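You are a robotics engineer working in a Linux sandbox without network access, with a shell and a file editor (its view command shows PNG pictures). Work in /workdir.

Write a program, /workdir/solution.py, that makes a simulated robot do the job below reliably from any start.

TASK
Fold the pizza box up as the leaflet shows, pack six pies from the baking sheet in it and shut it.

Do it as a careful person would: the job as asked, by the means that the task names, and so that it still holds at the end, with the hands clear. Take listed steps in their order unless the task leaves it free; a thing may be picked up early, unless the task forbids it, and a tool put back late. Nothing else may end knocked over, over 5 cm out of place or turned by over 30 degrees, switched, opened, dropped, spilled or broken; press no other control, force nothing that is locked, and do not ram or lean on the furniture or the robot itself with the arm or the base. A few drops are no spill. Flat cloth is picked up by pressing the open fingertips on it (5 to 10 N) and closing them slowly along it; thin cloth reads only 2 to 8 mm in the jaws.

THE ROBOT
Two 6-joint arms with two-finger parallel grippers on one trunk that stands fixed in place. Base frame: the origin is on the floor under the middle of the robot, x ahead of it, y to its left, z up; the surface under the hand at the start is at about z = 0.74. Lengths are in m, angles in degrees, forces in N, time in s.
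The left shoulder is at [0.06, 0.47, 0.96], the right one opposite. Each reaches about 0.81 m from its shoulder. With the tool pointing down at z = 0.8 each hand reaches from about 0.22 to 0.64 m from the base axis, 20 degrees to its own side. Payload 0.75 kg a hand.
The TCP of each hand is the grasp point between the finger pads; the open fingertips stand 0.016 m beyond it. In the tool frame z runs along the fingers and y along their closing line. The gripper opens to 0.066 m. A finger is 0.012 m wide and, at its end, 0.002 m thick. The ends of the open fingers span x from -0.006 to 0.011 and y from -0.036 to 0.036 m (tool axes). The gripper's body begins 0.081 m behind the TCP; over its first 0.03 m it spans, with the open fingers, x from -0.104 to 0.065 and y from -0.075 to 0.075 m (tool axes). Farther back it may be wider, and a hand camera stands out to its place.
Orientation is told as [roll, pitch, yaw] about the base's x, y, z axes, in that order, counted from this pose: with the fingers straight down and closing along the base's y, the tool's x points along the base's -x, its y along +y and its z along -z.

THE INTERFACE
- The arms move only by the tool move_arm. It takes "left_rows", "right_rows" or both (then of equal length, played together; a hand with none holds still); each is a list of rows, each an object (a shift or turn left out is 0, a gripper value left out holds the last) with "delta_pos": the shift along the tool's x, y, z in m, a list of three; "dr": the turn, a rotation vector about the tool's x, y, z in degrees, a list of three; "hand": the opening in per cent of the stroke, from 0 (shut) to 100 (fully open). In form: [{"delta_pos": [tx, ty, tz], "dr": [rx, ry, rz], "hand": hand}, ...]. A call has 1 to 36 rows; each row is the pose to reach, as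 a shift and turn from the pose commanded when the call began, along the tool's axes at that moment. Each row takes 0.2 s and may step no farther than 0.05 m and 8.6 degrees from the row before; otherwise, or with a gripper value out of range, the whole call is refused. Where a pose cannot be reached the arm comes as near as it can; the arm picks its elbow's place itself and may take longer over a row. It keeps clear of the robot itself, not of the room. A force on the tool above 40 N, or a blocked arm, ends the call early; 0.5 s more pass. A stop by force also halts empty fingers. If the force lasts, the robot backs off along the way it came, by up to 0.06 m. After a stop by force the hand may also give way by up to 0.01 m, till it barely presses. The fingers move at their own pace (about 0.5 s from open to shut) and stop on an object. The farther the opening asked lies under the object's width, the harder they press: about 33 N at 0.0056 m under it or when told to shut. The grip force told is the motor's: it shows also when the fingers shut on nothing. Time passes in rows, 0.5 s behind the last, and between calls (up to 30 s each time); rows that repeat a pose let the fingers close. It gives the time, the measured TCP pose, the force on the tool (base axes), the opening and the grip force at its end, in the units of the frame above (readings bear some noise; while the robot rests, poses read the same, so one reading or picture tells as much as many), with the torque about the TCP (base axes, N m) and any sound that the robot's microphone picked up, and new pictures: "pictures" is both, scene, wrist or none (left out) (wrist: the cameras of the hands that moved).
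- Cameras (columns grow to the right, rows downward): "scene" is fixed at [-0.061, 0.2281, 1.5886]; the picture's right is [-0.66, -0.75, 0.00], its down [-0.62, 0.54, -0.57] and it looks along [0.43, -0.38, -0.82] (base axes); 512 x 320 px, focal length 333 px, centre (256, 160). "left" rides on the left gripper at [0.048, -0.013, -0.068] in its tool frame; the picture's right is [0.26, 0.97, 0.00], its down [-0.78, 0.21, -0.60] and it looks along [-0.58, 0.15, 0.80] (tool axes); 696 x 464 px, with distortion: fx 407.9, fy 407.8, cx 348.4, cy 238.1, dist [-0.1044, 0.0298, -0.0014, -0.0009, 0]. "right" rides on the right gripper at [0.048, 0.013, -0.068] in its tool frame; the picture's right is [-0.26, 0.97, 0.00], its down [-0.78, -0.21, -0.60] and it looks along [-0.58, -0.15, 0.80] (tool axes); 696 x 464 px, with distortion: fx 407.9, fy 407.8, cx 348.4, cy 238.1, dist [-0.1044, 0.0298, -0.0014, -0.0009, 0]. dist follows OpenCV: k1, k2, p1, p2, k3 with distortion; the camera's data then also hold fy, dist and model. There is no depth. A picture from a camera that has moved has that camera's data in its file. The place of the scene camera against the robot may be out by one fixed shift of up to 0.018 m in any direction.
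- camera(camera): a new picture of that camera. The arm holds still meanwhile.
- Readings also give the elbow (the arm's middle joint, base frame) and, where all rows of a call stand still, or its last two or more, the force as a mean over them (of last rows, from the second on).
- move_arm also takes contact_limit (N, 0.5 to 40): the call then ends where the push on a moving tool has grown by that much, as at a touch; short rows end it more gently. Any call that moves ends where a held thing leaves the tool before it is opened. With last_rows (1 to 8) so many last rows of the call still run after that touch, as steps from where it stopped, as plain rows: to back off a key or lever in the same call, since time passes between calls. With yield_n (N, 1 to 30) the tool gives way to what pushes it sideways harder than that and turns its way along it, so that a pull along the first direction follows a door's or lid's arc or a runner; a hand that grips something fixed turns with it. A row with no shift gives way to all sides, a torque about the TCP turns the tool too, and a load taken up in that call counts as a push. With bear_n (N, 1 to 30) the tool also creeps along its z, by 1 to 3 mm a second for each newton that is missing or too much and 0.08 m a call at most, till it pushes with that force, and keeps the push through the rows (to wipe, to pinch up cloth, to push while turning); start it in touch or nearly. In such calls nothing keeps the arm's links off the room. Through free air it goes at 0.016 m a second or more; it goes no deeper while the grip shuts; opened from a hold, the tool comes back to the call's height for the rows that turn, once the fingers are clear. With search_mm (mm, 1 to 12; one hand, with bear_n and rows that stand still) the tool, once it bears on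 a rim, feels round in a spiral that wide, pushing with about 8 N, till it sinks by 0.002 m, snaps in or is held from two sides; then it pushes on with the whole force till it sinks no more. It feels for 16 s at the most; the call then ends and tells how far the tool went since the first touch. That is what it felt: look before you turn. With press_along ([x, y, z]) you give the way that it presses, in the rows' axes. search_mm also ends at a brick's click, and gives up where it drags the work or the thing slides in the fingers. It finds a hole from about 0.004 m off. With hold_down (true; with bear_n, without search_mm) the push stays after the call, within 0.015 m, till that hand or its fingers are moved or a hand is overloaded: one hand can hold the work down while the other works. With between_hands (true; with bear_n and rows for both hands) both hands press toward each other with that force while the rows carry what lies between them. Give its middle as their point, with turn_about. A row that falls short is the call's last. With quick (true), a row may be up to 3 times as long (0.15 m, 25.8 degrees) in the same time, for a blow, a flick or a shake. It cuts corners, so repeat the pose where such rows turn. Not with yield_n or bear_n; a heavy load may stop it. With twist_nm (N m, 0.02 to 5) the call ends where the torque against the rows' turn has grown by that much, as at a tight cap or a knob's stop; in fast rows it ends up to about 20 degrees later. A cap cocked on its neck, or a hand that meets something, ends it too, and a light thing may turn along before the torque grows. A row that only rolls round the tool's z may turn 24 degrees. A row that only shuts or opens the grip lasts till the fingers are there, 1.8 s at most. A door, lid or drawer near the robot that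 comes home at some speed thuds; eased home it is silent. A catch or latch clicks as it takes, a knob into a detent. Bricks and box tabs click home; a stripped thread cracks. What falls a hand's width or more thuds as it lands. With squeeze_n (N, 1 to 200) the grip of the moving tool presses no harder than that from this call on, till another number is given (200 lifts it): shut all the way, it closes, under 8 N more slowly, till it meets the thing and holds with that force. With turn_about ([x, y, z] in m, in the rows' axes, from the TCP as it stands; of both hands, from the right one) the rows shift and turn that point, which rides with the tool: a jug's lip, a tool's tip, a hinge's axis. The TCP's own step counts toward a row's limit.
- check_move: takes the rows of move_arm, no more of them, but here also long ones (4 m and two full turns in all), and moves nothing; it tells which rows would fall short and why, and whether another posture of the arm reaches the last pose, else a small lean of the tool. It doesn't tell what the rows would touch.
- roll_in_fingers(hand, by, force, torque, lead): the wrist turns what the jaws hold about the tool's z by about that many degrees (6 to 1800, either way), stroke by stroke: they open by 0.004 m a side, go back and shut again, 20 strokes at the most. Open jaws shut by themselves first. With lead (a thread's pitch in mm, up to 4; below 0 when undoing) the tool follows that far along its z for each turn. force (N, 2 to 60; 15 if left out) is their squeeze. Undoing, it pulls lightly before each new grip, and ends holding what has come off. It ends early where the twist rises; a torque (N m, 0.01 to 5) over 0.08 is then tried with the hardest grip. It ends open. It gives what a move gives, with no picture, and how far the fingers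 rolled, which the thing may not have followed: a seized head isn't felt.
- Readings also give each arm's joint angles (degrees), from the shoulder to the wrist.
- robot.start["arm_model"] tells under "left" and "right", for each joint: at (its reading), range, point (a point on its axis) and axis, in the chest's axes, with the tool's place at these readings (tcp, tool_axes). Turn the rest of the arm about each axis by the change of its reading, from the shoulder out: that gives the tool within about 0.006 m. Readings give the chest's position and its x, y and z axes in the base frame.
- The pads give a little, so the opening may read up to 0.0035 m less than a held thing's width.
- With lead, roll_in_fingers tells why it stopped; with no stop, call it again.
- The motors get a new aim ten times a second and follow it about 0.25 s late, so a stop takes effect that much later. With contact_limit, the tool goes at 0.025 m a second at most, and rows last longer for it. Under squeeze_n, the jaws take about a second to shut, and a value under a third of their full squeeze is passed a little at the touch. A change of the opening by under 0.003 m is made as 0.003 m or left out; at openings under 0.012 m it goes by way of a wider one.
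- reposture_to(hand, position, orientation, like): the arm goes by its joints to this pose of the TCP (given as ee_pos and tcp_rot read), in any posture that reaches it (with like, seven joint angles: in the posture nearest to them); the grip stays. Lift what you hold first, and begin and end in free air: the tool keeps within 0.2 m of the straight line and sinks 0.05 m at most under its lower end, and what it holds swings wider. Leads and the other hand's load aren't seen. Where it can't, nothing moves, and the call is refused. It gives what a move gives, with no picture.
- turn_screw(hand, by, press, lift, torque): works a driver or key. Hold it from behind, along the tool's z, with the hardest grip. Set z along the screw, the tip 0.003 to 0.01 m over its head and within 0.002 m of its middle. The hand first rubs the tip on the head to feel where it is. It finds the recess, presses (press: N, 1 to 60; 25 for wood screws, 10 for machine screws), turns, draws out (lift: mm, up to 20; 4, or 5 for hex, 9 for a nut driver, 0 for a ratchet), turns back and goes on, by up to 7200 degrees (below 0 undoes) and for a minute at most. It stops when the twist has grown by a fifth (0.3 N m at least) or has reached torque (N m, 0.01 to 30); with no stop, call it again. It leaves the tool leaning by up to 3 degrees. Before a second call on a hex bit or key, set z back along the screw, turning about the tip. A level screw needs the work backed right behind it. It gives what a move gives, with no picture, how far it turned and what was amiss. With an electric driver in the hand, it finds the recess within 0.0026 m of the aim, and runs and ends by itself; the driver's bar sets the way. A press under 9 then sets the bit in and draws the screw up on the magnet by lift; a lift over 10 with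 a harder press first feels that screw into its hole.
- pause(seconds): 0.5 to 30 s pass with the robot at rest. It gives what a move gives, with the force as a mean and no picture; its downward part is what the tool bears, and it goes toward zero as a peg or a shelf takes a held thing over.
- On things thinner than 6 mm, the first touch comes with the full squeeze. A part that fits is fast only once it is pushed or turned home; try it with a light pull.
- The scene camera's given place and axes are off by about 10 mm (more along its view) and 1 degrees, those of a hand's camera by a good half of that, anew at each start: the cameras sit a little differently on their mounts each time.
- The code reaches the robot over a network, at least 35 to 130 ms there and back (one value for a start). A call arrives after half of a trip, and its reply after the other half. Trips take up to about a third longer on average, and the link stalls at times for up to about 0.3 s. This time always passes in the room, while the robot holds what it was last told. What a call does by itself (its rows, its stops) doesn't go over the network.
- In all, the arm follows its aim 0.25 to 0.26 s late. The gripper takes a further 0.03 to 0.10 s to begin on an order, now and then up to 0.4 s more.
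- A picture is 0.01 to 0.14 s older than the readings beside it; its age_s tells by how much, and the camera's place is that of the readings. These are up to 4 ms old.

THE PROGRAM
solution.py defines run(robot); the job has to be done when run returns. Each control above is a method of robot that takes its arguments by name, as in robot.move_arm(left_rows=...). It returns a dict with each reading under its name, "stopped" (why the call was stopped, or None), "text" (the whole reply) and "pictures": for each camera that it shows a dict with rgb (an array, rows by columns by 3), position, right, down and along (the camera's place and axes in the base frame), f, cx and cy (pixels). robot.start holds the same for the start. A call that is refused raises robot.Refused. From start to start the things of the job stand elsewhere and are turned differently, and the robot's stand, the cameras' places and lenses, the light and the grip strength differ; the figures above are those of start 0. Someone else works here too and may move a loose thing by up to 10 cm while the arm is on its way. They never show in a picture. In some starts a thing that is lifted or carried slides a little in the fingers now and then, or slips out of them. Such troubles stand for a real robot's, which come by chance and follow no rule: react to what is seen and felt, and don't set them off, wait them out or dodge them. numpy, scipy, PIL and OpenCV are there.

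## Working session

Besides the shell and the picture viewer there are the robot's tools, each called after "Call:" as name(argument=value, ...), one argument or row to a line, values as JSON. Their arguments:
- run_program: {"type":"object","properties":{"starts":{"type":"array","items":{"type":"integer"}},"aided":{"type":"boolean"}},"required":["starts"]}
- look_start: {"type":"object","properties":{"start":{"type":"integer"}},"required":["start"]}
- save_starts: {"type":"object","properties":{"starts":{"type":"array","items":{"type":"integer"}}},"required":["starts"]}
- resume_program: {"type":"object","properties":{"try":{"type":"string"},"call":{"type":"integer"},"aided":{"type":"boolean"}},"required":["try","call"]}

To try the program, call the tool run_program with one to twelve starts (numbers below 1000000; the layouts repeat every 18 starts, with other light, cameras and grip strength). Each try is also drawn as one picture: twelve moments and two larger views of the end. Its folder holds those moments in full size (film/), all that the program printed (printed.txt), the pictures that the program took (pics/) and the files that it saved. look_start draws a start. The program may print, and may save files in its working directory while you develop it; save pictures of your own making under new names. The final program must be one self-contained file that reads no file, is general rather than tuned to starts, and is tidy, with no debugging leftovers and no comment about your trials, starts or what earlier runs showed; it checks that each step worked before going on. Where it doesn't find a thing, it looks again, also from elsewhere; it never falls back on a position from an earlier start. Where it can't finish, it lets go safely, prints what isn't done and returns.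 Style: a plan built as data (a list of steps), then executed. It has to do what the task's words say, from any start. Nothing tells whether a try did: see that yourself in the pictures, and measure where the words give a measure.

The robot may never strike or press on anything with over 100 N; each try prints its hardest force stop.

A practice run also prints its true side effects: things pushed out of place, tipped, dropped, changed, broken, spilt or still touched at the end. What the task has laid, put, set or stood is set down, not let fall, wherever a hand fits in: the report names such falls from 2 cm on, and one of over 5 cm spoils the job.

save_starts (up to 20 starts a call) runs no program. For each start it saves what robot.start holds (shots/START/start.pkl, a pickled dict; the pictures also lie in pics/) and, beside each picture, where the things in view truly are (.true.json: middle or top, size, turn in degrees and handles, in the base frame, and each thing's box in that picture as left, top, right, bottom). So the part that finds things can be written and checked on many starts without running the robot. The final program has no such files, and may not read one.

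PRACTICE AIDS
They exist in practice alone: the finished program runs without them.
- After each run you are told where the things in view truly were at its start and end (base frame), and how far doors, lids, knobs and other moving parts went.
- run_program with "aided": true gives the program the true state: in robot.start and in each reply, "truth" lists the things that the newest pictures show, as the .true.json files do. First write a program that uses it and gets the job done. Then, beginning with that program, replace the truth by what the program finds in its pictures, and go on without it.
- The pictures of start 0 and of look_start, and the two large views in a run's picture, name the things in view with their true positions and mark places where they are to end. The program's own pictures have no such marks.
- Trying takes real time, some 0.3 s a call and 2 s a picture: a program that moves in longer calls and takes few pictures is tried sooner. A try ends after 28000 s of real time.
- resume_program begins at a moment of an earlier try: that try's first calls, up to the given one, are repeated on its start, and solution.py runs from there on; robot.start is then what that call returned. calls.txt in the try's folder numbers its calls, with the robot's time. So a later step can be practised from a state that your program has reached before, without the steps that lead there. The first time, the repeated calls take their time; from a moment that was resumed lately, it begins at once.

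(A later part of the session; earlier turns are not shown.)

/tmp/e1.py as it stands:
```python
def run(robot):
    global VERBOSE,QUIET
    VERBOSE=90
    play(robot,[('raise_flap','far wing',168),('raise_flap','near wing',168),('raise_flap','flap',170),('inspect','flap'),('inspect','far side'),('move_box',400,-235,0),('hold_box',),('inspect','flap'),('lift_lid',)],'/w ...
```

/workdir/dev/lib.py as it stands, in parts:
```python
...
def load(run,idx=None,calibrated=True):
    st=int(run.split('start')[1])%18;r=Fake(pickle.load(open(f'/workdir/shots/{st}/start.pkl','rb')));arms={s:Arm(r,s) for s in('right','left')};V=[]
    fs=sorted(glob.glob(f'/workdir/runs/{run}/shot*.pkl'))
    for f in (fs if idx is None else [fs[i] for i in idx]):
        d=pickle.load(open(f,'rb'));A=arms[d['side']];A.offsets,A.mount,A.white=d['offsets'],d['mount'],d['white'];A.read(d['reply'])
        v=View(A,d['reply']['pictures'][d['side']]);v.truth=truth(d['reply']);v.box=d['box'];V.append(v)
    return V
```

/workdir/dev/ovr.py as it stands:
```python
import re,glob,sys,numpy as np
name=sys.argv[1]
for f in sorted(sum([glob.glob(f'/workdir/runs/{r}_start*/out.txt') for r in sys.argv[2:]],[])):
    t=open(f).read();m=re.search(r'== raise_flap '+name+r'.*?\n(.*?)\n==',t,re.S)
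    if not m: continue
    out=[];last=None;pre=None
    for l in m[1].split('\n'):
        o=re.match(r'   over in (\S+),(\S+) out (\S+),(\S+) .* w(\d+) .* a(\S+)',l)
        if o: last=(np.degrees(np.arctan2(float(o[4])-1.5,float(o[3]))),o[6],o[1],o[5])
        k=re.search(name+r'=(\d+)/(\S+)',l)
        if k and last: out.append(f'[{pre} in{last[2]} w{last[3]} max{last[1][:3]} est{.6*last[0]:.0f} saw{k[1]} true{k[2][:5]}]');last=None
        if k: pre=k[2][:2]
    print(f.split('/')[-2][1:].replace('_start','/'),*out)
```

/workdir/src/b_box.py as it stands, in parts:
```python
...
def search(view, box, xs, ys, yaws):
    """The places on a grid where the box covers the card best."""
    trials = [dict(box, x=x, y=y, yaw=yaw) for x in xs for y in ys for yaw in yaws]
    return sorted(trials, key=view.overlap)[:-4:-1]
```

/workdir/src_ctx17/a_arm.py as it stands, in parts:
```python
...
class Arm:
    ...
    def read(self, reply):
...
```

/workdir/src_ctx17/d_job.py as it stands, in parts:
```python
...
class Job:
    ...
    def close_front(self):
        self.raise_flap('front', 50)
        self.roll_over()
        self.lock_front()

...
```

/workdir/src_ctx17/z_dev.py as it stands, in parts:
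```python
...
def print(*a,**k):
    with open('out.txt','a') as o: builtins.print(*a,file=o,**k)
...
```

```bash
cd /workdir; cat src/b_box.py
```

```text
# ------------------------------------------------------------------ the box
# Box frame: on the table under the middle of the base, x to the far side, y to the front.

def mirrored(half):
    return half + [(-x, y) for x, y in half[::-1]]


def box_panels():
    """name: (parent, way outward, distance of the crease, outline in the flat blank)"""
    panels = {
        'base': (None, Y, 0, mirrored([(101.6, 106.6), (101.6, -106.6)])),
        'front': ('base', Y, 106.6, mirrored([(102, 157.7), (102, 106.6)])),
        'top': ('front', Y, 157.7, mirrored([(98, 164.6), (98, 157.7)])),
        'lip': ('top', Y, 164.6, mirrored([(95, 212), (98, 164.6)])),
        'back': ('base', -Y, 106.6, mirrored([(102, -106.6), (102, -157.3)])),
        'lid': ('back', -Y, 157.3, mirrored([(97, -157.3), (97, -360.2)])),
        'flap': ('lid', -Y, 360.2, mirrored([(92, -360.2), (81, -402.5)]))}
    side = [(101.6, 103.3), (152.5, 103.3), (152.5, -103.3), (101.6, -103.3)]
    ear = [(104.5, 161), (141.5, 161), (150.8, 141), (150.8, 103.3), (104.5, 103.3)]
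    wing = [(97, -164), (115, -174), (129, -190), (140.5, -211), (140.5, -337.5), (97, -352.5)]
    for name, s in (('far', 1), ('near', -1)):
        panels[name + ' side'] = ('base', s * X, 101.6, np.array(side) * [s, 1])
        panels[name + ' front ear'] = (name + ' side', Y, 103.3, np.array(ear) * [s, 1])
        panels[name + ' back ear'] = (name + ' side', -Y, 103.3, np.array(ear) * [s, -1])
        panels[name + ' wing'] = ('lid', s * X, 97, np.array(wing) * [s, 1])
    return panels


class Panel:
    """A stiff piece of the card, with points along its cut edges and along its crease."""

    def __init__(self, parent, out, at, outline):
        self.parent, self.out, self.at, self.axis = parent, out, at, np.cross(out, Z)
        corners = np.c_[outline, np.zeros(len(outline))]
        self.corners, self.length = corners, (corners @ out).max() - at
        ends = np.roll(corners, -1, 0)
        self.normals = unit(np.cross(ends - corners, Z))
        self.normals *= np.sign(((corners - corners.mean(0)) * self.normals).sum(1))[:, None]
        crease = (corners @ self.axis)[abs(corners @ out - at) < .1] if parent else [0]
        self.middle = out * at + self.axis * np.mean(crease)
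        spots = np.arange(min(crease) + 8, max(crease) - 7, 11)[:, None] * self.axis + out * at
        self.marks = spots + 1.5 * Z if self.length > 10 else []
        rim = [(a + (b - a) * t, n) for a, b, n in zip(corners, ends, self.normals)
               for t in np.linspace(0, 1, int(norm(b - a) / 7) + 1)[1:-1]]
        self.rim, self.outward = np.array(rim).transpose(1, 0, 2)

    def holds(self, points, margin=0.):
        return ((points @ self.normals.T - (self.corners * self.normals).sum(1)) < margin).all(-1)


PANELS = {name: Panel(*data) for name, data in box_panels().items()}
PANELS['base'].marks = np.array([(s * x, 99.8, .5) for s in (1, -1) for x in range(43, 70, 6)])     # the slots
RIM, BACKED, MARK, FOLD = range(4)      # a cut edge against the room, one against card, a dark line, an inner corner
PLACE = ['x', 'y', 'z', 'roll', 'pitch', 'yaw']
for _name, _panel in PANELS.items():
    _joined = np.any([other.holds(_panel.rim + .5 * _panel.outward) for other in PANELS.values()], 0)
    _panel.rim, _panel.outward = _panel.rim[~_joined], _panel.outward[~_joined]


def flat_box(x, y, yaw, z=740.):
    return dict(dict.fromkeys(PLACE + list(PANELS)[1:], 0.), x=x, y=y, z=z, yaw=yaw)


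def box_pose(box):
    return pose(rot(Z, box['yaw']) @ rot(Y, box['pitch']) @ rot(X, box['roll']), (box['x'], box['y'], box['z']))


def frames(box):
    """For each panel the map from the flat blank (z from the card's middle) to the room."""
    result = {'base': box_pose(box) @ shift(z=1.5)}
    for name, panel in PANELS.items():
        if panel.parent:
            R, point = rot(panel.axis, box[name]), panel.out * panel.at
            result[name] = result[panel.parent] @ pose(R, point - R @ point)
    return result


# ------------------------------------------------------------------ seeing

PIE_RADIUS, PIE_TOP = 24.5, 23.     # the top's height is counted from the table


def sample(image, pixels, order=1, outside=0.):
    return map_coordinates(image, [pixels[..., 1], pixels[..., 0]], order=order, cval=outside)


def finger_corners(width, height):
    """Corners of the two fingers, so far above their tips, in the hand's frame."""
    xs, ys = (-5 - .338 * height, 4.9 + .208 * height), (.09 * height, 1.9 + .426 * height)
    return np.array([[(x, s * (width / 2 + y), -height) for x in xs for y in ys] for s in (1, -1)])


def clipped(polygon, near=25.):
    """What lies in front of the camera of a polygon in its frame."""
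    if polygon[:, 2].min() > near:
        return polygon
    result = []
    for a, b in zip(polygon, np.roll(polygon, -1, 0)):
        if a[2] > near:
            result.append(a)
        if (a[2] > near) != (b[2] > near):
            result.append(a + (b - a) * (near - a[2]) / (b[2] - a[2]))
    return np.array(result)


class View:
    """A hand camera's picture without distortion, sorted into card, pie, background and hidden."""

    def __init__(self, arm, shot):
        self.arm, self.q, self.width = arm, arm.q.copy(), arm.width
        self.K = np.array([[shot['f'], 0, shot['cx']], [0, shot.get('fy', shot['f']), shot['cy']], [0, 0, 1.]])
        rgb = cv2.undistort(shot['rgb'], self.K, np.array(shot.get('dist', np.zeros(5)), float))
        self.rgb = rgb.astype(np.float32)
        self.grey = self.rgb.mean(2)
        soft = cv2.GaussianBlur(self.rgb, (0, 0), 1.)
        bright = soft.max(2)
        grain = cv2.blur(abs(self.grey - cv2.GaussianBlur(self.grey, (0, 0), 3)), (15, 15))
        table = ((grain > .03 * (cv2.blur(self.grey, (15, 15)) + 30)) & (bright > 60)
                 & (soft[..., 0] - soft[..., 2] < .2 * (soft[..., 0] + soft[..., 2] + 20)))
        if table.mean() > .08:
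            arm.white = np.median(soft[table], 0) / np.median(soft[table], 0).mean()
        R, G, B = np.moveaxis(soft / arm.white, 2, 0).astype(np.float32)
        self.brown = np.minimum(G - B, .75 * (R - B))
        self.tint = tint = self.brown / (G + B + 20)
        self.pie = cv2.morphologyEx(((tint > .3) & (R > G)).astype(np.uint8), cv2.MORPH_OPEN, np.ones((5, 5)))
        self.card = (tint > .062) & (R > G) & (bright > 35)
        level = np.median(bright[self.card]) if self.card.sum() > 100 else 150
        dark = ((bright < .42 * level) & (tint < .085)).astype(np.uint8)
        self.fingers = np.zeros_like(dark)
        for finger in np.concatenate([finger_corners(self.width, h) for h in (0, 55)], 1):
            outline = cv2.convexHull(self.pixels(carry(inv(arm.mount), finger)).astype(np.int32))
            cv2.fillConvexPoly(self.fingers, outline, 1)
        self.hidden = cv2.dilate(cv2.morphologyEx(dark, cv2.MORPH_OPEN, np.ones((15, 15))) | self.pie | self.fingers, np.ones((9, 9)))
        votes = np.where(self.hidden, 0, np.where(self.card, 1., -1.)).astype(np.float32)
        self.votes = cv2.resize(votes, None, fx=.25, fy=.25, interpolation=cv2.INTER_AREA)
        self.locate()

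    def locate(self):
        self.pose = self.arm.forward(self.q + self.arm.offsets) @ self.arm.mount
        self.back = inv(self.pose)

    def pixels(self, points):
        return (points / np.maximum(points[..., 2:], 1)) @ self.K[:2].T

    def project(self, points):
        return self.pixels(carry(self.back, points))

    def pies(self, height):
        """The middles of the pies whose tops lie at that height, the clearest first."""
        spots = np.stack(np.meshgrid(np.arange(120., 760), np.arange(-620., 480), [height]), -1)[:, :, 0]
        red, around = self.rgb[..., 0], np.ones((41, 41))
        glossy = cv2.dilate(self.pie, around) & (red > .85 * cv2.dilate(red * self.pie, around))
        votes = np.clip((self.tint - np.where(glossy, .17, .27)) / .05, -1, 1) * (cv2.dilate(self.fingers, np.ones((5, 5))) == 0)
        votes = sample(votes, self.project(spots)) * (norm(spots - self.pose[:3, 3], axis=-1) < 3 * (self.pose[2, 3] - height))
        radius = np.hypot(*np.mgrid[-31:32, -31:32])
        kernel = np.clip(PIE_RADIUS - radius, -1, 1) * (radius < 31)
        score, found = cv2.filter2D(votes, -1, kernel / abs(kernel).sum()), []
        while score.max() > .55:
            found.append(spots.reshape(-1, 3)[score.argmax(), :2])
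            score[norm(spots[..., :2] - found[-1], axis=-1) < 40] = 0
        return found

    def overlap(self, box):
        """How well the box's silhouette covers the card in the picture: 1 at best."""
        mask = np.zeros(self.votes.shape, np.uint8)
        for name, F in frames(box).items():
            polygon = clipped(carry(self.back @ F, PANELS[name].corners))
            if len(polygon):
                cv2.fillConvexPoly(mask, np.round(self.pixels(polygon) * 4 - 6).astype(np.int32), 1, shift=4)
        return self.votes[mask > 0].sum() / (self.votes.clip(0).sum() + 1)

    def edges(self, box):
        """The box's lines in view: their panels, points in the blank, pixels, normals and kinds."""
        F, eye, parts = frames(box), self.pose[:3, 3], []
        for name, panel in PANELS.items():
            spot = carry(inv(F[name]), eye)
            face = np.sign(spot[2]) * np.where(((spot - panel.rim) * panel.outward).sum(1, keepdims=True) > 0, -1.5, 1.5)
            parts.append((name, panel.rim + face * Z, panel.outward, panel.outward * 3 + 2 * face * Z, RIM))
            if spot[2] > 0 and len(panel.marks):
                across = np.tile(panel.out, (len(panel.marks), 1))
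                if name == 'base' or abs(box[name]) < 20 and name != 'lip':
                    parts.append((name, panel.marks, across, across, MARK))
                elif 20 <= box[name] < 110 and spot[2] > 50 and carry(inv(F[panel.parent]), eye)[2] > 50:
                    parts.append((name, panel.marks + (across + .7 * Z) * box[name] / 65, across, across, FOLD))
        names, kinds = (np.concatenate([[part[k]] * len(part[1]) for part in parts]) for k in (0, 4))
        flat = np.vstack([part[1] for part in parts])
        points = np.vstack([carry(F[part[0]], part[1]) for part in parts])
        ways = np.vstack([np.cross(part[2], Z) @ F[part[0]][:3, :3].T for part in parts])
        across = unit(np.cross(ways, points - eye))
        across *= np.sign((np.vstack([part[3] @ F[part[0]][:3, :3].T for part in parts]) * across).sum(1))[:, None]
        seen = carry(self.back, points)[:, 2] > 40
        for name, panel in PANELS.items():
            start, end = carry(inv(F[name]), eye), carry(inv(F[name]), points + 2.5 * across)
            t = start[2] / np.where(start[2] == end[:, 2], 1e-9, start[2] - end[:, 2])
            hit = (t > 0) & panel.holds(start + (end - start) * t[:, None], 1.) & (names != name)
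            seen &= ~(hit & (t < 1))
            kinds[hit & (kinds == RIM)] = BACKED
        pixels = self.project(points)
        normals = unit(self.project(points + ways) - pixels)[:, ::-1] * [1, -1]
        normals *= np.sign(((self.project(points + across) - pixels) * normals).sum(1, keepdims=True))
        seen &= sample(self.hidden, pixels, 0, 1) == 0
        return names[seen], flat[seen], pixels[seen], normals[seen], kinds[seen]

    def matches(self, box, reach):
        """Pair the box's lines with lines in the picture within so many pixels of them."""
        names, flat, pixels, normals, kinds = self.edges(box)
        steps = np.arange(-reach - 4, reach + 4.1, .5)
        spots = (pixels[:, None, None] + steps[:, None, None] * normals[:, None, None]
                 + np.arange(-3, 4, 2)[:, None] * (normals[:, ::-1] * [1, -1])[:, None, None])
        free = sample(self.hidden, spots[:, :, 1], 0, 1) == 0
        brown, grey = sample(self.brown, spots).mean(2), np.log(sample(self.grey, spots).mean(2) + 10)
        fall = -gaussian_filter1d(brown, 2.5, axis=1, order=1) / (brown.max(1, keepdims=True, initial=0) + 8)
        ridge = gaussian_filter1d(grey, 4, axis=1, order=2)
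        step = abs(gaussian_filter1d(grey, 3, axis=1, order=1))
        signal = np.select([kinds[:, None] == kind for kind in (RIM, MARK, FOLD)], [fall / .03, ridge / .0012, step / .012])
        signal = np.where(minimum_filter1d(free, 13, axis=1), signal, 0)
        rows, best = np.arange(len(pixels)), signal[:, 7:-7].argmax(1) + 7
        before, peak, after = (signal[rows, best + k] for k in (-1, 0, 1))
        sought = (kinds != BACKED) & free[:, len(steps) // 2 - 8:len(steps) // 2 + 9].all(1)
        found = sought & (peak > 1) & (peak >= before) & (peak >= after) & (np.minimum(before, after) > 0)
        off = steps[best] + .25 * (before - after) / np.minimum(before + after - 2 * peak, -1e-9)
        return names[found], flat[found], (pixels + off[:, None] * normals)[found], normals[found], sought.sum()


def climb(views, box, spread, fine=.06):
    """Shift and bend the box, within about spread, till its silhouette covers the card best."""
    def score(b):
        return sum(view.overlap(b) for view in views) - 2e-4 * sum(((b[k] - box[k]) / s) ** 2 for k, s in spread.items())
    best, top, step = box, score(box), 1.
    while step > fine:
        before = top
        for key, size in spread.items():
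            for sign in (1, -1):
                trial = dict(best, **{key: best[key] + sign * step * size})
                value = score(trial)
                if value > top:
                    best, top = trial, value
                    break
        step *= 1 if top > before + 1e-4 else .5
    return best


def fit(views, box, prior, spread, reaches=(12, 6, 3, 3)):
    """Lay the box's edges on those in the pictures. Gives the box, the share that fits and the covariance."""
    keys, sizes = list(spread), np.array(list(spread.values()))
    middle = np.array([prior[k] for k in keys])
    for reach in reaches:
        pairs = [view.matches(box, reach) for view in views]

        def misses(values):
            F, result = frames(dict(box, **dict(zip(keys, values)))), []
            for view, (names, flat, pixels, normals, _) in zip(views, pairs):
                points = flat.copy()
                for name in set(names):
                    points[names == name] = carry(F[name], flat[names == name])
                result.append(((view.project(points) - pixels) * normals).sum(1))
            return np.concatenate(result)

        def residuals(values):
            scale = max(reach / 4, .8)
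            far = misses(values) / scale
            return np.r_[np.sign(far) * np.sqrt(np.log1p(far ** 2)) * .7, (values - middle) / sizes]

        result = least_squares(residuals, [box[k] for k in keys], x_scale=sizes, max_nfev=12)
        box = dict(box, **dict(zip(keys, result.x)))
    share = (abs(misses(result.x)) < 1.8).sum() / (sum(pair[4] for pair in pairs) + 5)
    return box, share, inv(result.jac.T @ result.jac)


def search(view, box, xs, ys, yaws):
    """The places on a grid where the box covers the card best."""
    trials = [dict(box, x=x, y=y, yaw=yaw) for x in xs for y in ys for yaw in yaws]
    return sorted(trials, key=view.overlap)[:-4:-1]
```

```bash
cd /workdir; cat > dev/mont.py <<'E'
import sys,cv2,numpy as np
run=sys.argv[1];out=sys.argv[2];ims=[]
for n in sys.argv[3:]:
    im=cv2.resize(cv2.imread(f'/workdir/runs/{run}/pics/{n}_right.png'),(464,309));cv2.putText(im,n,(5,22),0,.7,(0,255,255),2);ims.append(im)
while len(ims)%3: ims.append(ims[0]*0)
cv2.imwrite(out,np.vstack([np.hstack(ims[i:i+3]) for i in range(0,len(ims),3)]))
E
python3 dev/mont.py 082_start112 /tmp/m112.png 783 812 833 835 881 922 1131 1143 1177; python3 dev/mont.py 082_start113 /tmp/m113.png 543 557 584 610 622 648 652 663 688 714 726; python3 dev/ovr.py flap 079 080 081
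```

```text
79/54 [33 in-4 w4 max123 est60 saw74 true72.5] [72 in-40 w6 max170 est102 saw103 true102.5]
79/56 [44 in-20 w9 max153 est90 saw87 true87.1] [87 in-36 w6 max169 est101 saw100 true99.6]
79/57 [63 in-38 w8 max168 est101 saw103 true101.9]
79/58 [62 in-34 w9 max165 est100 saw99 true99.1]
79/62 [62 in-33 w8 max165 est98 saw101 true99.1]
79/66 [63 in-39 w7 max168 est100 saw102 true101.1]
79/67 [62 in-34 w8 max166 est98 saw101 true99.8]
79/68 [62 in-39 w7 max168 est100 saw101 true100.8]
79/69 [63 in-37 w7 max168 est99 saw102 true101.1]
79/71 [63 in-39 w7 max168 est100 saw102 true101.5]
80/54 [63 in-42 w6 max172 est103 saw104 true103.5]
80/55 [63 in-47 w6 max172 est103 saw114 true103.5]
80/59 [65 in-43 w6 max172 est103 saw104 true103.5]
80/76 [62 in-36 w9 max166 est101 saw101 true100.1]
80/78 [63 in-29 w8 max165 est99 saw100 true98.8]
80/79 [61 in-27 w8 max163 est95 saw99 true97.8]
80/81 [61 in-37 w9 max166 est100 saw102 true100.2]
80/82 [61 in-42 w6 max170 est101 saw104 true102.6]
80/83 [34 in-17 w11 max134 est83 saw77 true76.5] [76 in-41 w7 max171 est103 saw103 true102.7]
80/84 [36 in-21 w8 max150 est91 saw85 true83.9] [83 in-42 w6 max171 est101 saw97 true102.9]
80/88 [32 in-15 w10 max131 est77 saw74 true73.2] [73 in-40 w6 max171 est102 saw104 true103.0]
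80/89 [54 in-33 w9 max162 est97 saw98 true97.5]
81/102 [62 in-39 w8 max167 est99 saw100 true100.5]
81/103 [32 in-2 w10 max116 est38 saw69 true68.7] [68 in-37 w7 max169 est100 saw102 true101.3]
81/104 [62 in-43 w7 max171 est101 saw104 true103.2]
81/105 [50 in-29 w9 max160 est94 saw97 true95.9] [95 in-39 w7 max170 est100 saw103 true102.5]
81/106 [64 in-39 w6 max170 est102 saw103 true102.3]
81/107 [63 in-40 w6 max170 est101 saw113 true101.5]
81/91 [44 in-31 w11 max157 est95 saw98 true94.3]
81/92 [63 in-34 w8 max166 est101 saw100 true99.8]
81/93 [64 in-39 w7 max170 est102 saw104 true102.5]
81/97 [63 in-30 w8 max165 est97 saw100 true99.4]
81/98 [63 in-32 w8 max163 est97 saw96 true98.0] [98 in-40 w6 max172 est102 saw114 true103.6]
```

View /tmp/m112.png

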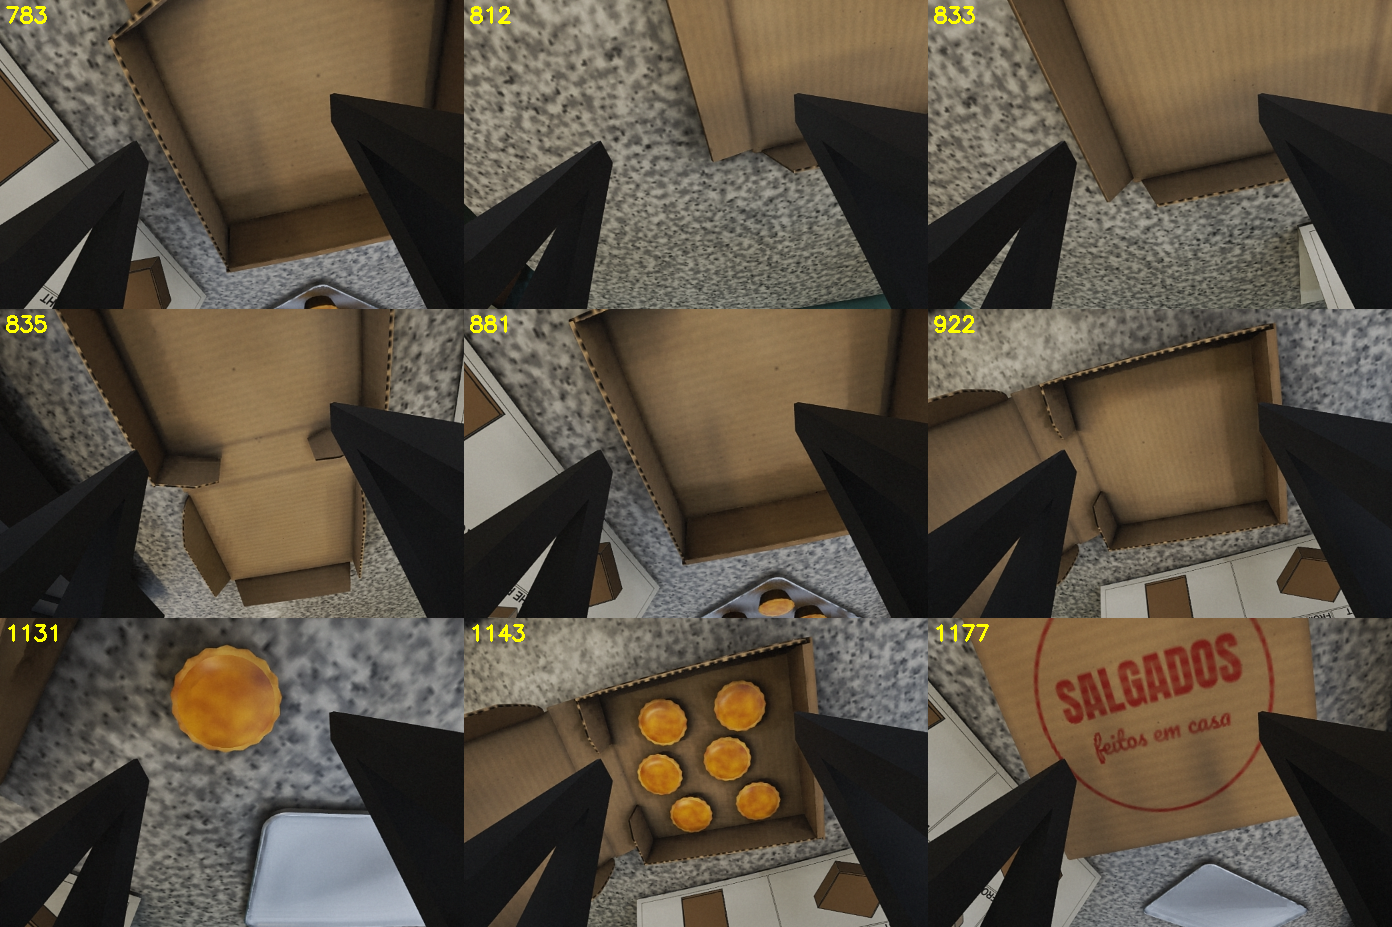

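View /tmp/m113.png

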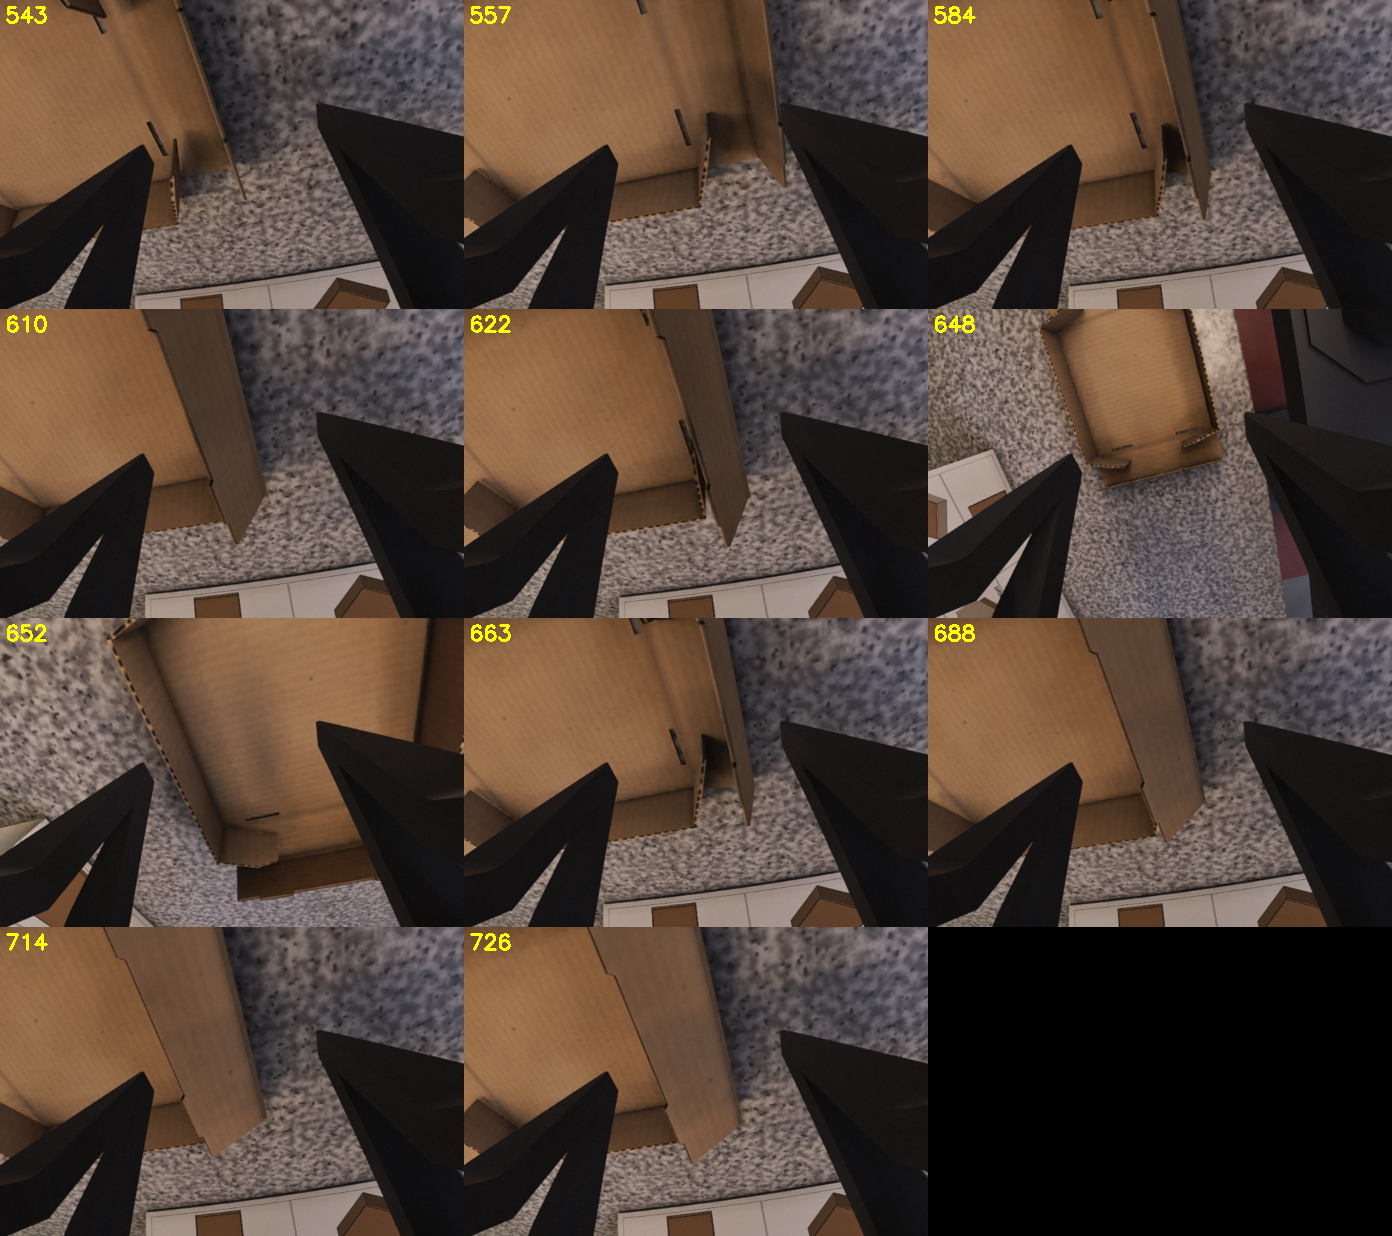

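```bash
cd /workdir; for s in 91 92 93 97 104; do echo "--- $s"; sed -n '/== shut_lid/,$p' runs/081_start$s/out.txt | grep -v lag | cut -c1-170 | tail -n +9 | head -14; done
```

```text
--- 91
   [ 68.  50. -37.  93.  24.] tip [-72. -69. 127.] F [-7. -2. -0.] w66 x=394 y=-234 yaw=-2 tilt=0 back=76 lid=40 flap=95 near wing=91 
   [ 80.  52. -37.  95.  24.] tip [-71. -41. 116.] F [-7. -5.  0.] w66 x=394 y=-234 yaw=-2 tilt=0 back=89 lid=40 flap=95 near wing=94 
   [ 91.  55. -38.  96.  24.] tip [-70. -23.  98.] F [-7. -9.  0.] w66 x=394 y=-234 yaw=-2 tilt=0 back=91 lid=54 near wing=97 
   [ 91.  55. -68.  96.  24.] tip [-95. -16. 105.] F [ 4.  4. -2.] w66 x=394 y=-234 yaw=-2 tilt=0 back=90 lid=53 near wing=88 
   down tip [-97. -17.  62.] F [2. 1. 7.] w66 x=394 y=-234 yaw=-2 tilt=0 back=87 lid=81 near wing=88 
== press_lid @ 1202 03:47
 look111 sh0.53 ov0.96 at 402,-223,6 err lid=83/75.7
   # 1207 stopped in row 8 (right hand): the force on the tool passed its limit 
   press tip [ 1. 74. 92.] F [-0. -1.  4.] w0 back=88 lid=80 flap=90 far wing=101 near wing=88 
 look112 sh0.56 ov0.98 at 399,-215,-9 err lid=82/80.3
   # 1217 stopped in row 8 (right hand): the force on the tool passed its limit 
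   press tip [-1. 73. 92.] F [1. 1. 6.] w0 back=88 lid=80 flap=90 far wing=101 near wing=88 
 look113 sh0.61 ov0.98 at 404,-195,-11 err lid=91/80.7
 look115 sh0.81 ov0.98 at 405,-217,-0 err lid=83/80.7
--- 92
   [ 68.  50. -37.  93.  24.] tip [-69. -72. 128.] F [-9. -3. -0.] w66 x=402 y=-231 yaw=-2 tilt=0 back=90 lid=18 near wing=96 
   [ 80.  52. -37.  95.  24.] tip [-69. -44. 117.] F [-7. -7.  0.] w66 x=402 y=-231 yaw=-2 tilt=0 back=91 lid=37 near wing=96 
   [ 91.  55. -38.  96.  24.] tip [-70. -21. 100.] F [-6. -8.  1.] w66 x=402 y=-231 yaw=-2 tilt=0 back=91 lid=54 near wing=96 
   [ 91.  55. -68.  96.  24.] tip [-94. -13. 107.] F [ 4.  3. -2.] w66 x=402 y=-231 yaw=-2 tilt=0 back=91 lid=53 near wing=88 
   down tip [-101.  -15.   50.] F [1. 1. 5.] w66 x=403 y=-233 yaw=-2 tilt=0 back=90 lid=86 near wing=88 
== press_lid @ 1163 03:44
 look99 sh0.70 ov0.99 at 399,-236,-2 err lid=83/87.6
   press tip [-2. 69. 47.] F [ 3.  2. 11.] w0 back=90 lid=92 flap=100 far wing=97 near wing=88 
 look100 sh0.86 ov0.97 at 403,-227,-2 err lid=90/91.7
   out? near wing -0.06099391
   out? far wing -0.09104121
   out? flap -0.01932913
== withdraw @ 1175 03:45
== end @ 1178
--- 93
   [ 68.  50. -37.  93.  24.] tip [-74. -69. 125.] F [-8. -1. -1.] w66 x=397 y=-229 yaw=-1 tilt=0 lid=35 flap=103 near wing=88 
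   [ 80.  52. -37.  95.  24.] tip [-71. -44. 113.] F [-6. -5.  0.] w66 x=397 y=-229 yaw=-1 tilt=0 back=90 lid=38 flap=103 near wing=92 
   [ 91.  55. -38.  96.  24.] tip [-70. -24.  96.] F [-7. -8.  1.] w66 x=398 y=-229 yaw=-1 tilt=0 back=90 lid=55 flap=103 near wing=95 
   [ 91.  55. -68.  96.  24.] tip [-92. -14. 107.] F [ 4.  3. -2.] w66 x=398 y=-228 yaw=0 tilt=0 lid=53 flap=103 near wing=88 
   down tip [-99. -15.  51.] F [0. 1. 4.] w66 x=399 y=-232 yaw=-1 tilt=0 lid=86 flap=102 near wing=88 
== press_lid @ 1071 03:39
 look93 sh0.74 ov0.96 at 396,-238,-4 err lid=84/86.2
   press tip [-2. 68. 47.] F [2. 2. 7.] w0 lid=92 flap=102 far wing=100 near wing=88 
 look94 sh0.82 ov0.97 at 394,-228,-1 err lid=90/92.2
   out? near wing -0.07234216
   out? far wing -0.06825143
   out? flap -0.058848023
== withdraw @ 1083 03:39
== end @ 1086
--- 97
   [ 68.  50. -37.  93.  24.] tip [-71. -69. 126.] F [-8. -3.  0.] w66 x=398 y=-220 yaw=0 tilt=0 back=78 lid=36 flap=100 near wing=92 
   [ 80.  52. -37.  95.  24.] tip [-70. -41. 114.] F [-7. -4.  1.] w66 x=398 y=-220 yaw=0 tilt=0 back=90 lid=38 flap=100 
   [ 91.  55. -38.  96.  24.] tip [-69. -20.  98.] F [-6. -8.  2.] w66 x=398 y=-220 yaw=1 tilt=0 back=90 lid=54 
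   [ 91.  55. -68.  96.  24.] tip [-94. -13. 106.] F [ 3.  2. -1.] w66 x=398 y=-220 yaw=1 tilt=0 back=90 lid=52 
   down tip [-99. -15.  48.] F [1. 2. 5.] w66 x=399 y=-223 yaw=1 tilt=0 back=90 lid=88 
== press_lid @ 1155 03:43
 look102 sh0.71 ov0.98 at 390,-235,-4 err lid=84/86.1
   press tip [-2. 69. 47.] F [-0.  1. 11.] w0 back=90 lid=92 flap=99 far wing=95 near wing=88 
 look103 sh0.83 ov0.98 at 392,-225,-0 err lid=90/92.4
   out? near wing -5.2452087e-05
   out? far wing -0.064386904
   out? flap -0.052335143
== withdraw @ 1167 03:43
== end @ 1170
--- 104
   [ 68.  50. -37.  93.  24.] tip [-71. -69. 125.] F [-8. -2. -0.] w66 x=397 y=-237 yaw=-1 tilt=0 back=76 lid=38 near wing=92 
   [ 80.  52. -37.  95.  24.] tip [-70. -42. 115.] F [-7. -4.  0.] w66 x=398 y=-237 yaw=-1 tilt=0 back=89 lid=38 
   [ 91.  55. -38.  96.  24.] tip [-70. -23.  97.] F [-7. -8.  1.] w66 x=398 y=-237 yaw=-1 tilt=0 back=90 lid=53 
   [ 91.  55. -68.  96.  24.] tip [-94. -13. 107.] F [ 5.  2. -3.] w66 x=398 y=-237 yaw=-1 tilt=0 back=90 lid=51 near wing=88 
   down tip [-100.  -16.   49.] F [0. 2. 5.] w66 x=400 y=-243 yaw=-1 tilt=0 back=90 lid=88 near wing=88 
== press_lid @ 1082 03:40
 look94 sh0.82 ov0.96 at 405,-247,0 err lid=83/88.6
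   press tip [-2. 69. 48.] F [ 1.  1. 14.] w0 back=90 lid=92 flap=103 far wing=96 near wing=88 
 look95 sh0.83 ov0.97 at 406,-239,-0 err lid=90/91.7
   out? near wing -0.049788237
   out? far wing -0.11573416
   out? flap -0.04648465
== withdraw @ 1094 03:41
== end @ 1097
```

```bash
cd /workdir; cat exp/e1.py; sed -n '/== close_front/,/== move_box/p' runs/081_start92/out.txt | cut -c1-150 | tail -22; echo; for f in runs/07[79]_start*/out.txt runs/08[01]_start*/out.txt; do echo "$f $(sed -n '/== close_front/,/== move_box/p' $f | grep -c '  take') $(sed -n '/== close_front/,/== move_box/p' $f | grep -c 'again')"; done | awk '$2>2||$3>0'
```

```text
def run(robot):
    global VERBOSE,QUIET
    VERBOSE=70
    play(robot,PLAN)
 look43 sh0.77 ov0.99 at 388,-331,5 err[-3.9 -1.  -0.3 -0.7] front=53/51.6
   take in -4,19.3 out -2,19.5 l4 F8,4,0 w2 g33 d1,1,1 a92.0 
   take in 1,19.0 out 3,19.1 l4 F-4,-2,2 w2 g33 d4,-2,1 a92.0 
 look44 sh0.69 ov0.99 at 389,-336,5 err[-3.3 -3.1  0.4 -1. ] front=52/50.8
   roll in -9,63.2 out 51,63.4 l0 F5,5,-1 w60 g0 d4,-13,1 a70.3 
   roll in -26,57.1 out 34,57.5 l0 F4,4,-0 w60 g0 d5,-20,1 a81.6 
   roll in -29,46.7 out 31,46.5 l-0 F0,1,14 w60 g0 d5,-21,1 a83.9 
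   roll in -31,35.3 out 26,34.6 l-1 F2,1,7 w57 g0 d5,-21,1 a87.4 
   roll in -34,31.1 out 10,30.7 l-0 F4,2,1 w44 g0 d4,-16,1 a88.1 
   # 499 stopped in row 8 (right hand): the held thing left the tool; the comma
   roll in -37,29.1 out -0,29.2 l0 F3,1,-5 w37 g3 d7,-25,-0 t1 a88.1 
   # 501 stopped in row 8 (right hand): the held thing left the tool; the comma
   roll in -30,23.1 out 0,23.3 l0 F-2,-1,7 w31 g2 d8,-27,-0 a88.6 
   shut in -20,22.5 out -1,22.6 l0 F0,1,12 w19 g33 d8,-31,-0 a88.8 
   rock in -21,20.2 out 0,22.5 l6 F1,2,11 w21 g33 d8,-31,-0 a89.1 
   rock in -22,18.5 out 1,23.5 l12 F2,2,12 w24 g33 d8,-31,-0 a90.5 
   rock in -10,20.3 out -1,21.4 l6 F-6,0,6 w9 g33 d8,-36,-0 a90.4 
   rock in -10,19.7 out -1,20.8 l6 F-3,-2,4 w10 g12 d8,-36,-0 a90.3 
   # 508 heard: click, click
   rock in -10,18.6 out 1,20.9 l11 F-0,1,9 w12 g11 d8,-36,-0 a90.5 
   rock in -25,18.9 out 7,18.8 l-0 F-4,-3,2 w32 g0 d8,-37,-0 a89.5 
== move_box (398, -320, 1) (23, 45, 10) @ 511 03:03

runs/079_start55/out.txt 9 1
runs/079_start59/out.txt 5 1
runs/080_start82/out.txt 3 0
runs/081_start103/out.txt 3 0
runs/081_start91/out.txt 3 0
```

```bash
cd /workdir; sed -n 606,650p runs/082_start113/calls.txt | cut -c1-200; echo; sed -n 675,690p runs/082_start113/calls.txt | cut -c1-200;  python3 - <<'E'
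import json,glob
for n in (527,543,557,584,610,622,663,688,714,726):
    d=json.load(open(f'/workdir/runs/082_start113/pics/{n}_right.json'));print(n,d['position'])
E
```

```text
606 1217.5 s move_arm
607 1222.4 s move_arm
608 1223.3 s move_arm
609 1224.7 s move_arm
610 1226.1 s move_arm
611 1227.4 s move_arm
612 1228.8 s move_arm
613 1235.8 s move_arm
614 1237.2 s move_arm
615 1238.3 s move_arm
616 1239.3 s move_arm
617 1240.8 s move_arm
618 1241.7 s move_arm
619 1243.2 s move_arm
620 1244.2 s move_arm
621 1245.3 s move_arm
622 1246.5 s move_arm
623 1247.9 s move_arm
624 1249.0 s move_arm
625 1259.6 s pause
626 1260.5 s move_arm
627 1263.4 s move_arm
628 1264.6 s move_arm
629 1266.2 s move_arm
630 1267.2 s reposture_to
631 1268.0 s move_arm
632 1272.3 s move_arm
633 1273.5 s move_arm
634 1274.9 s move_arm
635 1276.2 s move_arm
636 1277.6 s move_arm
637 1279.0 s move_arm
638 1286.0 s move_arm
639 1287.0 s move_arm
640 1288.0 s move_arm
641 1289.0 s move_arm
642 1290.0 s move_arm
643 1290.9 s move_arm
644 1292.0 s move_arm
645 1293.0 s move_arm
646 1294.2 s move_arm
647 1295.3 s move_arm
648 1297.0 s move_arm
649 1298.2 s move_arm
650 1308.7 s pause

675 1355.2 s move_arm
676 1357.4 s move_arm
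677 1359.6 s move_arm
678 1361.3 s move_arm
679 1362.9 s move_arm
680 1364.1 s move_arm
681 1365.8 s move_arm
682 1367.3 s reposture_to
527 [0.3358, -0.1489, 0.9468]
543 [0.3295, -0.1542, 0.9469]
557 [0.3493, -0.1838, 0.9476]
584 [0.3488, -0.184, 0.9481]
610 [0.349, -0.1908, 0.9479]
622 [0.344, -0.1971, 0.9474]
663 [0.3491, -0.1824, 0.9474]
688 [0.3488, -0.1866, 0.9478]
714 [0.351, -0.1964, 0.947]
726 [0.3459, -0.1991, 0.9472]
```

```bash
cd /workdir; for f in runs/079_start*/out.txt runs/08[01]_start*/out.txt; do python3 - "$f" <<'E'
import sys,re
f=sys.argv[1];t=open(f).read();s=int(re.search(r'start(\d+)',f)[1])
m=re.search(r'== close_front.*?\n(.*?)(\n== |\Z)',t,re.S)
if m:
    top=re.findall(r'top=(\d+)/(\S+)',t[:m.start()])
    L=m[1].split('\n');i=[k for k,l in enumerate(L) if l.startswith('   take')]
    if i:
        L=L[i[0]:];o=[]
        for l in L:
            k=re.search(r'front=(\d+)/(\S+)',l)
            if k:o.append(f'f{k[1]}/{k[2][:2]}')
            k=re.match(r'   (roll|shut) in (\S+),(\S+) out (\S+),.* w(\d+) .* d(\S+),(\S+),\S+ .*a(\d+)',l)
            if k:o.append(f'{k[1][0]}({k[2]},{float(k[3]):.0f} d{k[7]} a{k[8]})')
        print(f[6:8],s,'L',s%18,'top',top[-1][1][:2] if top else '',' '.join(o[:9]))
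E
done | sort -k4,4n
```

```text
79 54 L 0 top 72 f51/50 r(0,64 d-21 a64) r(-20,58 d-26 a79) r(-23,49 d-27 a81) r(-23,44 d-27 a82) r(-25,36 d-24 a87) r(-32,29 d-28 a88) r(-27,19 d-33 a88) s(-18,19 d-36 a88)
80 54 L 0 top 74 f51/47 r(1,65 d-24 a60) r(-19,58 d-28 a75) r(-22,50 d-29 a77) r(-24,34 d-29 a86) r(-27,30 d-24 a87) r(-33,24 d-32 a88) r(-26,16 d-35 a88) s(-18,16 d-38 a88)
79 55 L 1 top 11 f56/51 r(2,65 d-23 a66) r(-23,57 d-24 a77) r(-27,42 d-24 a81) r(-26,34 d-24 a84) r(-28,31 d-21 a84) r(-30,29 d-30 a87) r(-25,17 d-33 a89) s(-13,16 d-38 a90)
80 55 L 1 top 75 f53/49 r(3,66 d-26 a61) r(-18,58 d-28 a77) r(-22,50 d-29 a80) r(-22,46 d-29 a81) r(-21,43 d-29 a82) r(-30,26 d-33 a88) r(-24,18 d-38 a88) s(-16,17 d-41 a88)
81 91 L 1 top 74 f8/8. r(5,4 d-11 a55) f32/29 r(5,4 d-10 a63) f35/33 r(-5,4 d-6 a95) f58/53 f55/51 r(1,65 d-23 a65)
79 56 L 2 top 72 f52/49 r(-4,64 d-18 a63) r(-24,57 d-24 a77) r(-26,50 d-24 a77) r(-31,32 d-24 a86) r(-33,33 d-17 a86) r(-37,29 d-25 a87) r(-31,15 d-30 a88) s(-24,15 d-33 a88)
81 92 L 2 top 70 f52/50 r(-9,63 d-13 a70) r(-26,57 d-20 a81) r(-29,47 d-21 a83) r(-31,35 d-21 a87) r(-34,31 d-16 a88) r(-37,29 d-25 a88) r(-30,23 d-27 a88) s(-20,22 d-31 a88)
79 57 L 3 top 73 f57/55 r(-8,65 d-14 a70) r(-26,58 d-21 a81) r(-28,45 d-22 a83) r(-31,34 d-22 a88) r(-32,34 d-18 a88) r(-36,32 d-23 a88) r(-28,20 d-32 a88) s(-19,20 d-35 a88)
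81 93 L 3 top 74 f56/53 r(-4,64 d-18 a67) r(-25,55 d-22 a83) r(-26,46 d-23 a84) r(-28,34 d-23 a88) r(-31,32 d-19 a88) r(-36,26 d-26 a88) r(-28,18 d-28 a88) s(-19,19 d-33 a88)
79 58 L 4 top 71 f58/54 r(-5,65 d-18 a68) r(-23,58 d-24 a81) r(-27,46 d-24 a84) r(-29,34 d-23 a88) r(-31,32 d-20 a88) r(-37,29 d-24 a88) r(-29,17 d-31 a88) s(-20,17 d-35 a88)
80 76 L 4 top 72 f53/49 r(-4,62 d-20 a66) r(-25,55 d-24 a81) r(-26,46 d-25 a82) r(-28,34 d-25 a87) r(-32,29 d-20 a88) r(-35,23 d-30 a88) r(-29,19 d-31 a88) s(-20,20 d-34 a88)
79 59 L 5 top 21 f58/51 r(-3,66 d-19 a65) r(-28,57 d-19 a75) r(-34,42 d-19 a79) r(-33,34 d-18 a82) r(-36,31 d-14 a81) r(-34,28 d-26 a83) r(-25,22 d-32 a88) s(-5,24 d-42 a90)
80 59 L 5 top 75 f58/53 r(-5,65 d-17 a67) r(-25,58 d-22 a82) r(-29,48 d-22 a85) r(-29,46 d-22 a85) r(-27,41 d-20 a85) r(-35,33 d-25 a88) r(-28,19 d-31 a89) s(-18,19 d-36 a88)
80 78 L 6 top 72 f54/50 r(-8,63 d-13 a66) r(-29,55 d-18 a81) r(-30,46 d-19 a83) r(-33,35 d-18 a88) r(-36,32 d-14 a88) r(-41,25 d-15 a88) r(-33,18 d-24 a88) s(-24,19 d-30 a88)
80 79 L 7 top 76 f55/54 r(-10,64 d-12 a67) r(-29,56 d-19 a80) r(-31,48 d-19 a81) r(-33,34 d-19 a88) r(-37,31 d-15 a88) r(-39,29 d-21 a88) r(-33,20 d-26 a88) s(-23,20 d-31 a88)
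81 97 L 7 top 80 f54/51 r(-9,65 d-13 a63) r(-28,58 d-19 a74) r(-31,50 d-19 a76) r(-34,34 d-19 a85) r(-36,30 d-15 a86) r(-38,28 d-25 a87) r(-32,16 d-28 a88) s(-25,16 d-31 a88)
79 62 L 8 top 76 f47/44 r(-1,65 d-20 a56) r(-23,57 d-24 a74) r(-26,51 d-25 a76) r(-26,49 d-25 a77) r(-25,58 d-24 a66) r(-31,57 d-26 a67) r(-33,50 d-26 a70) r(-34,43 d-26 a74)
81 98 L 8 top 73 f55/53 r(-6,64 d-16 a68) r(-25,57 d-21 a82) r(-29,46 d-21 a85) r(-29,34 d-21 a88) r(-34,31 d-17 a88) r(-37,29 d-21 a88) r(-30,21 d-28 a88) s(-19,22 d-34 a88)
80 81 L 9 top 70 f56/53 r(-3,65 d-20 a67) r(-21,58 d-25 a82) r(-25,47 d-25 a86) r(-28,36 d-24 a88) r(-31,34 d-20 a88) r(-35,32 d-25 a88) r(-30,19 d-27 a88) s(-19,17 d-33 a88)
80 82 L 10 top 70 f30/30 r(-11,4 d-3 a98) f59/56 f58/54 r(-1,63 d-22 a70) r(-22,55 d-26 a84) r(-24,44 d-26 a87) r(-25,36 d-26 a88) r(-28,35 d-21 a88)
80 83 L 11 top 70 f56/55 r(-7,64 d-14 a72) r(-26,57 d-20 a84) r(-30,44 d-20 a88) r(-29,37 d-20 a88) r(-35,31 d-15 a87) r(-37,28 d-21 a87) r(-29,18 d-28 a88) s(-18,17 d-33 a88)
79 66 L 12 top 70 f53/51 r(-3,65 d-20 a66) r(-21,57 d-25 a80) r(-24,48 d-25 a82) r(-28,32 d-25 a88) r(-31,34 d-20 a87) r(-34,30 d-27 a88) r(-28,18 d-31 a88) s(-18,18 d-35 a88)
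80 84 L 12 top 70 f48/47 r(3,64 d-25 a60) r(-17,58 d-30 a74) r(-19,52 d-30 a76) r(-20,49 d-30 a77) r(-19,57 d-31 a68) r(-24,57 d-33 a68) r(-26,52 d-33 a70) r(-26,46 d-33 a74)
81 102 L 12 top 72 f55/52 r(-3,66 d-19 a66) r(-23,58 d-24 a80) r(-24,47 d-25 a82) r(-28,33 d-24 a88) r(-30,34 d-20 a88) r(-34,30 d-26 a88) r(-28,22 d-30 a88) s(-18,22 d-35 a88)
79 67 L 13 top 66 f51/48 r(-6,66 d-15 a68) r(-30,58 d-17 a86) r(-33,47 d-17 a88) r(-30,40 d-17 a88) r(-37,33 d-13 a89) r(-39,32 d-19 a89) r(-33,19 d-22 a90) s(-22,18 d-27 a89)
81 103 L 13 top 81 f28/29 r(-14,4 d3 a93) f53/52 f52/51 r(-3,64 d-19 a60) r(-22,58 d-24 a74) r(-23,53 d-24 a75) r(-24,50 d-24 a76) r(-25,57 d-24 a68)
79 68 L 14 top 75 f55/53 r(-5,64 d-18 a69) r(-21,58 d-26 a79) r(-23,47 d-27 a81) r(-26,34 d-26 a88) r(-29,31 d-22 a88) r(-33,24 d-29 a88) r(-27,17 d-35 a88) s(-19,17 d-38 a88)
81 104 L 14 top 73 f51/50 r(-0,62 d-23 a66) r(-20,55 d-28 a81) r(-21,48 d-28 a82) r(-25,34 d-28 a88) r(-28,31 d-23 a88) r(-33,24 d-29 a88) r(-27,21 d-32 a88) s(-19,23 d-36 a88)
79 69 L 15 top 74 f52/49 r(-1,66 d-20 a60) r(-20,60 d-26 a74) r(-24,52 d-26 a75) r(-23,44 d-26 a79) r(-24,40 d-25 a82) r(-33,31 d-28 a86) r(-29,15 d-33 a88) s(-21,15 d-36 a88)
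81 105 L 15 top 73 f51/47 r(-1,65 d-21 a61) r(-19,58 d-29 a74) r(-21,52 d-30 a75) r(-21,44 d-30 a80) r(-29,35 d-22 a86) r(-34,29 d-28 a86) r(-29,16 d-33 a88) s(-20,16 d-36 a88)
80 88 L 16 top 71 f53/51 r(-4,64 d-18 a68) r(-23,58 d-23 a82) r(-27,47 d-23 a85) r(-25,43 d-23 a86) r(-31,33 d-19 a88) r(-36,26 d-22 a88) r(-28,19 d-30 a88) s(-19,20 d-34 a88)
81 106 L 16 top 70 f53/51 r(-5,64 d-17 a68) r(-25,57 d-22 a83) r(-28,46 d-22 a85) r(-30,36 d-22 a88) r(-33,34 d-17 a88) r(-37,31 d-23 a88) r(-29,19 d-29 a88) s(-19,20 d-34 a88)
79 71 L 17 top 72 f53/51 r(-3,65 d-19 a67) r(-23,57 d-25 a80) r(-25,46 d-25 a81) r(-30,33 d-23 a88) r(-32,31 d-19 a88) r(-34,26 d-28 a88) r(-27,18 d-33 a88) s(-19,19 d-36 a88)
80 89 L 17 top 72 f57/53 r(-5,64 d-18 a69) r(-25,58 d-22 a83) r(-28,46 d-22 a86) r(-30,36 d-21 a87) r(-34,33 d-17 a88) r(-35,32 d-25 a88) r(-27,20 d-32 a88) s(-17,21 d-37 a88)
81 107 L 17 top 80 f59/56 r(-7,65 d-17 a66) r(-27,58 d-20 a79) r(-31,49 d-20 a83) r(-30,47 d-20 a83) r(-31,58 d-20 a74) r(-37,57 d-20 a76) r(-42,45 d-20 a81) r(-41,39 d-20 a82)
```

Call:
save_starts(
  starts=[112,113],
)

```text
shots/112: start.pkl, pics/000_scene.true.json, pics/000_right.true.json, pics/000_left.true.json
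shots/113: start.pkl, pics/000_scene.true.json, pics/000_right.true.json, pics/000_left.true.json
```

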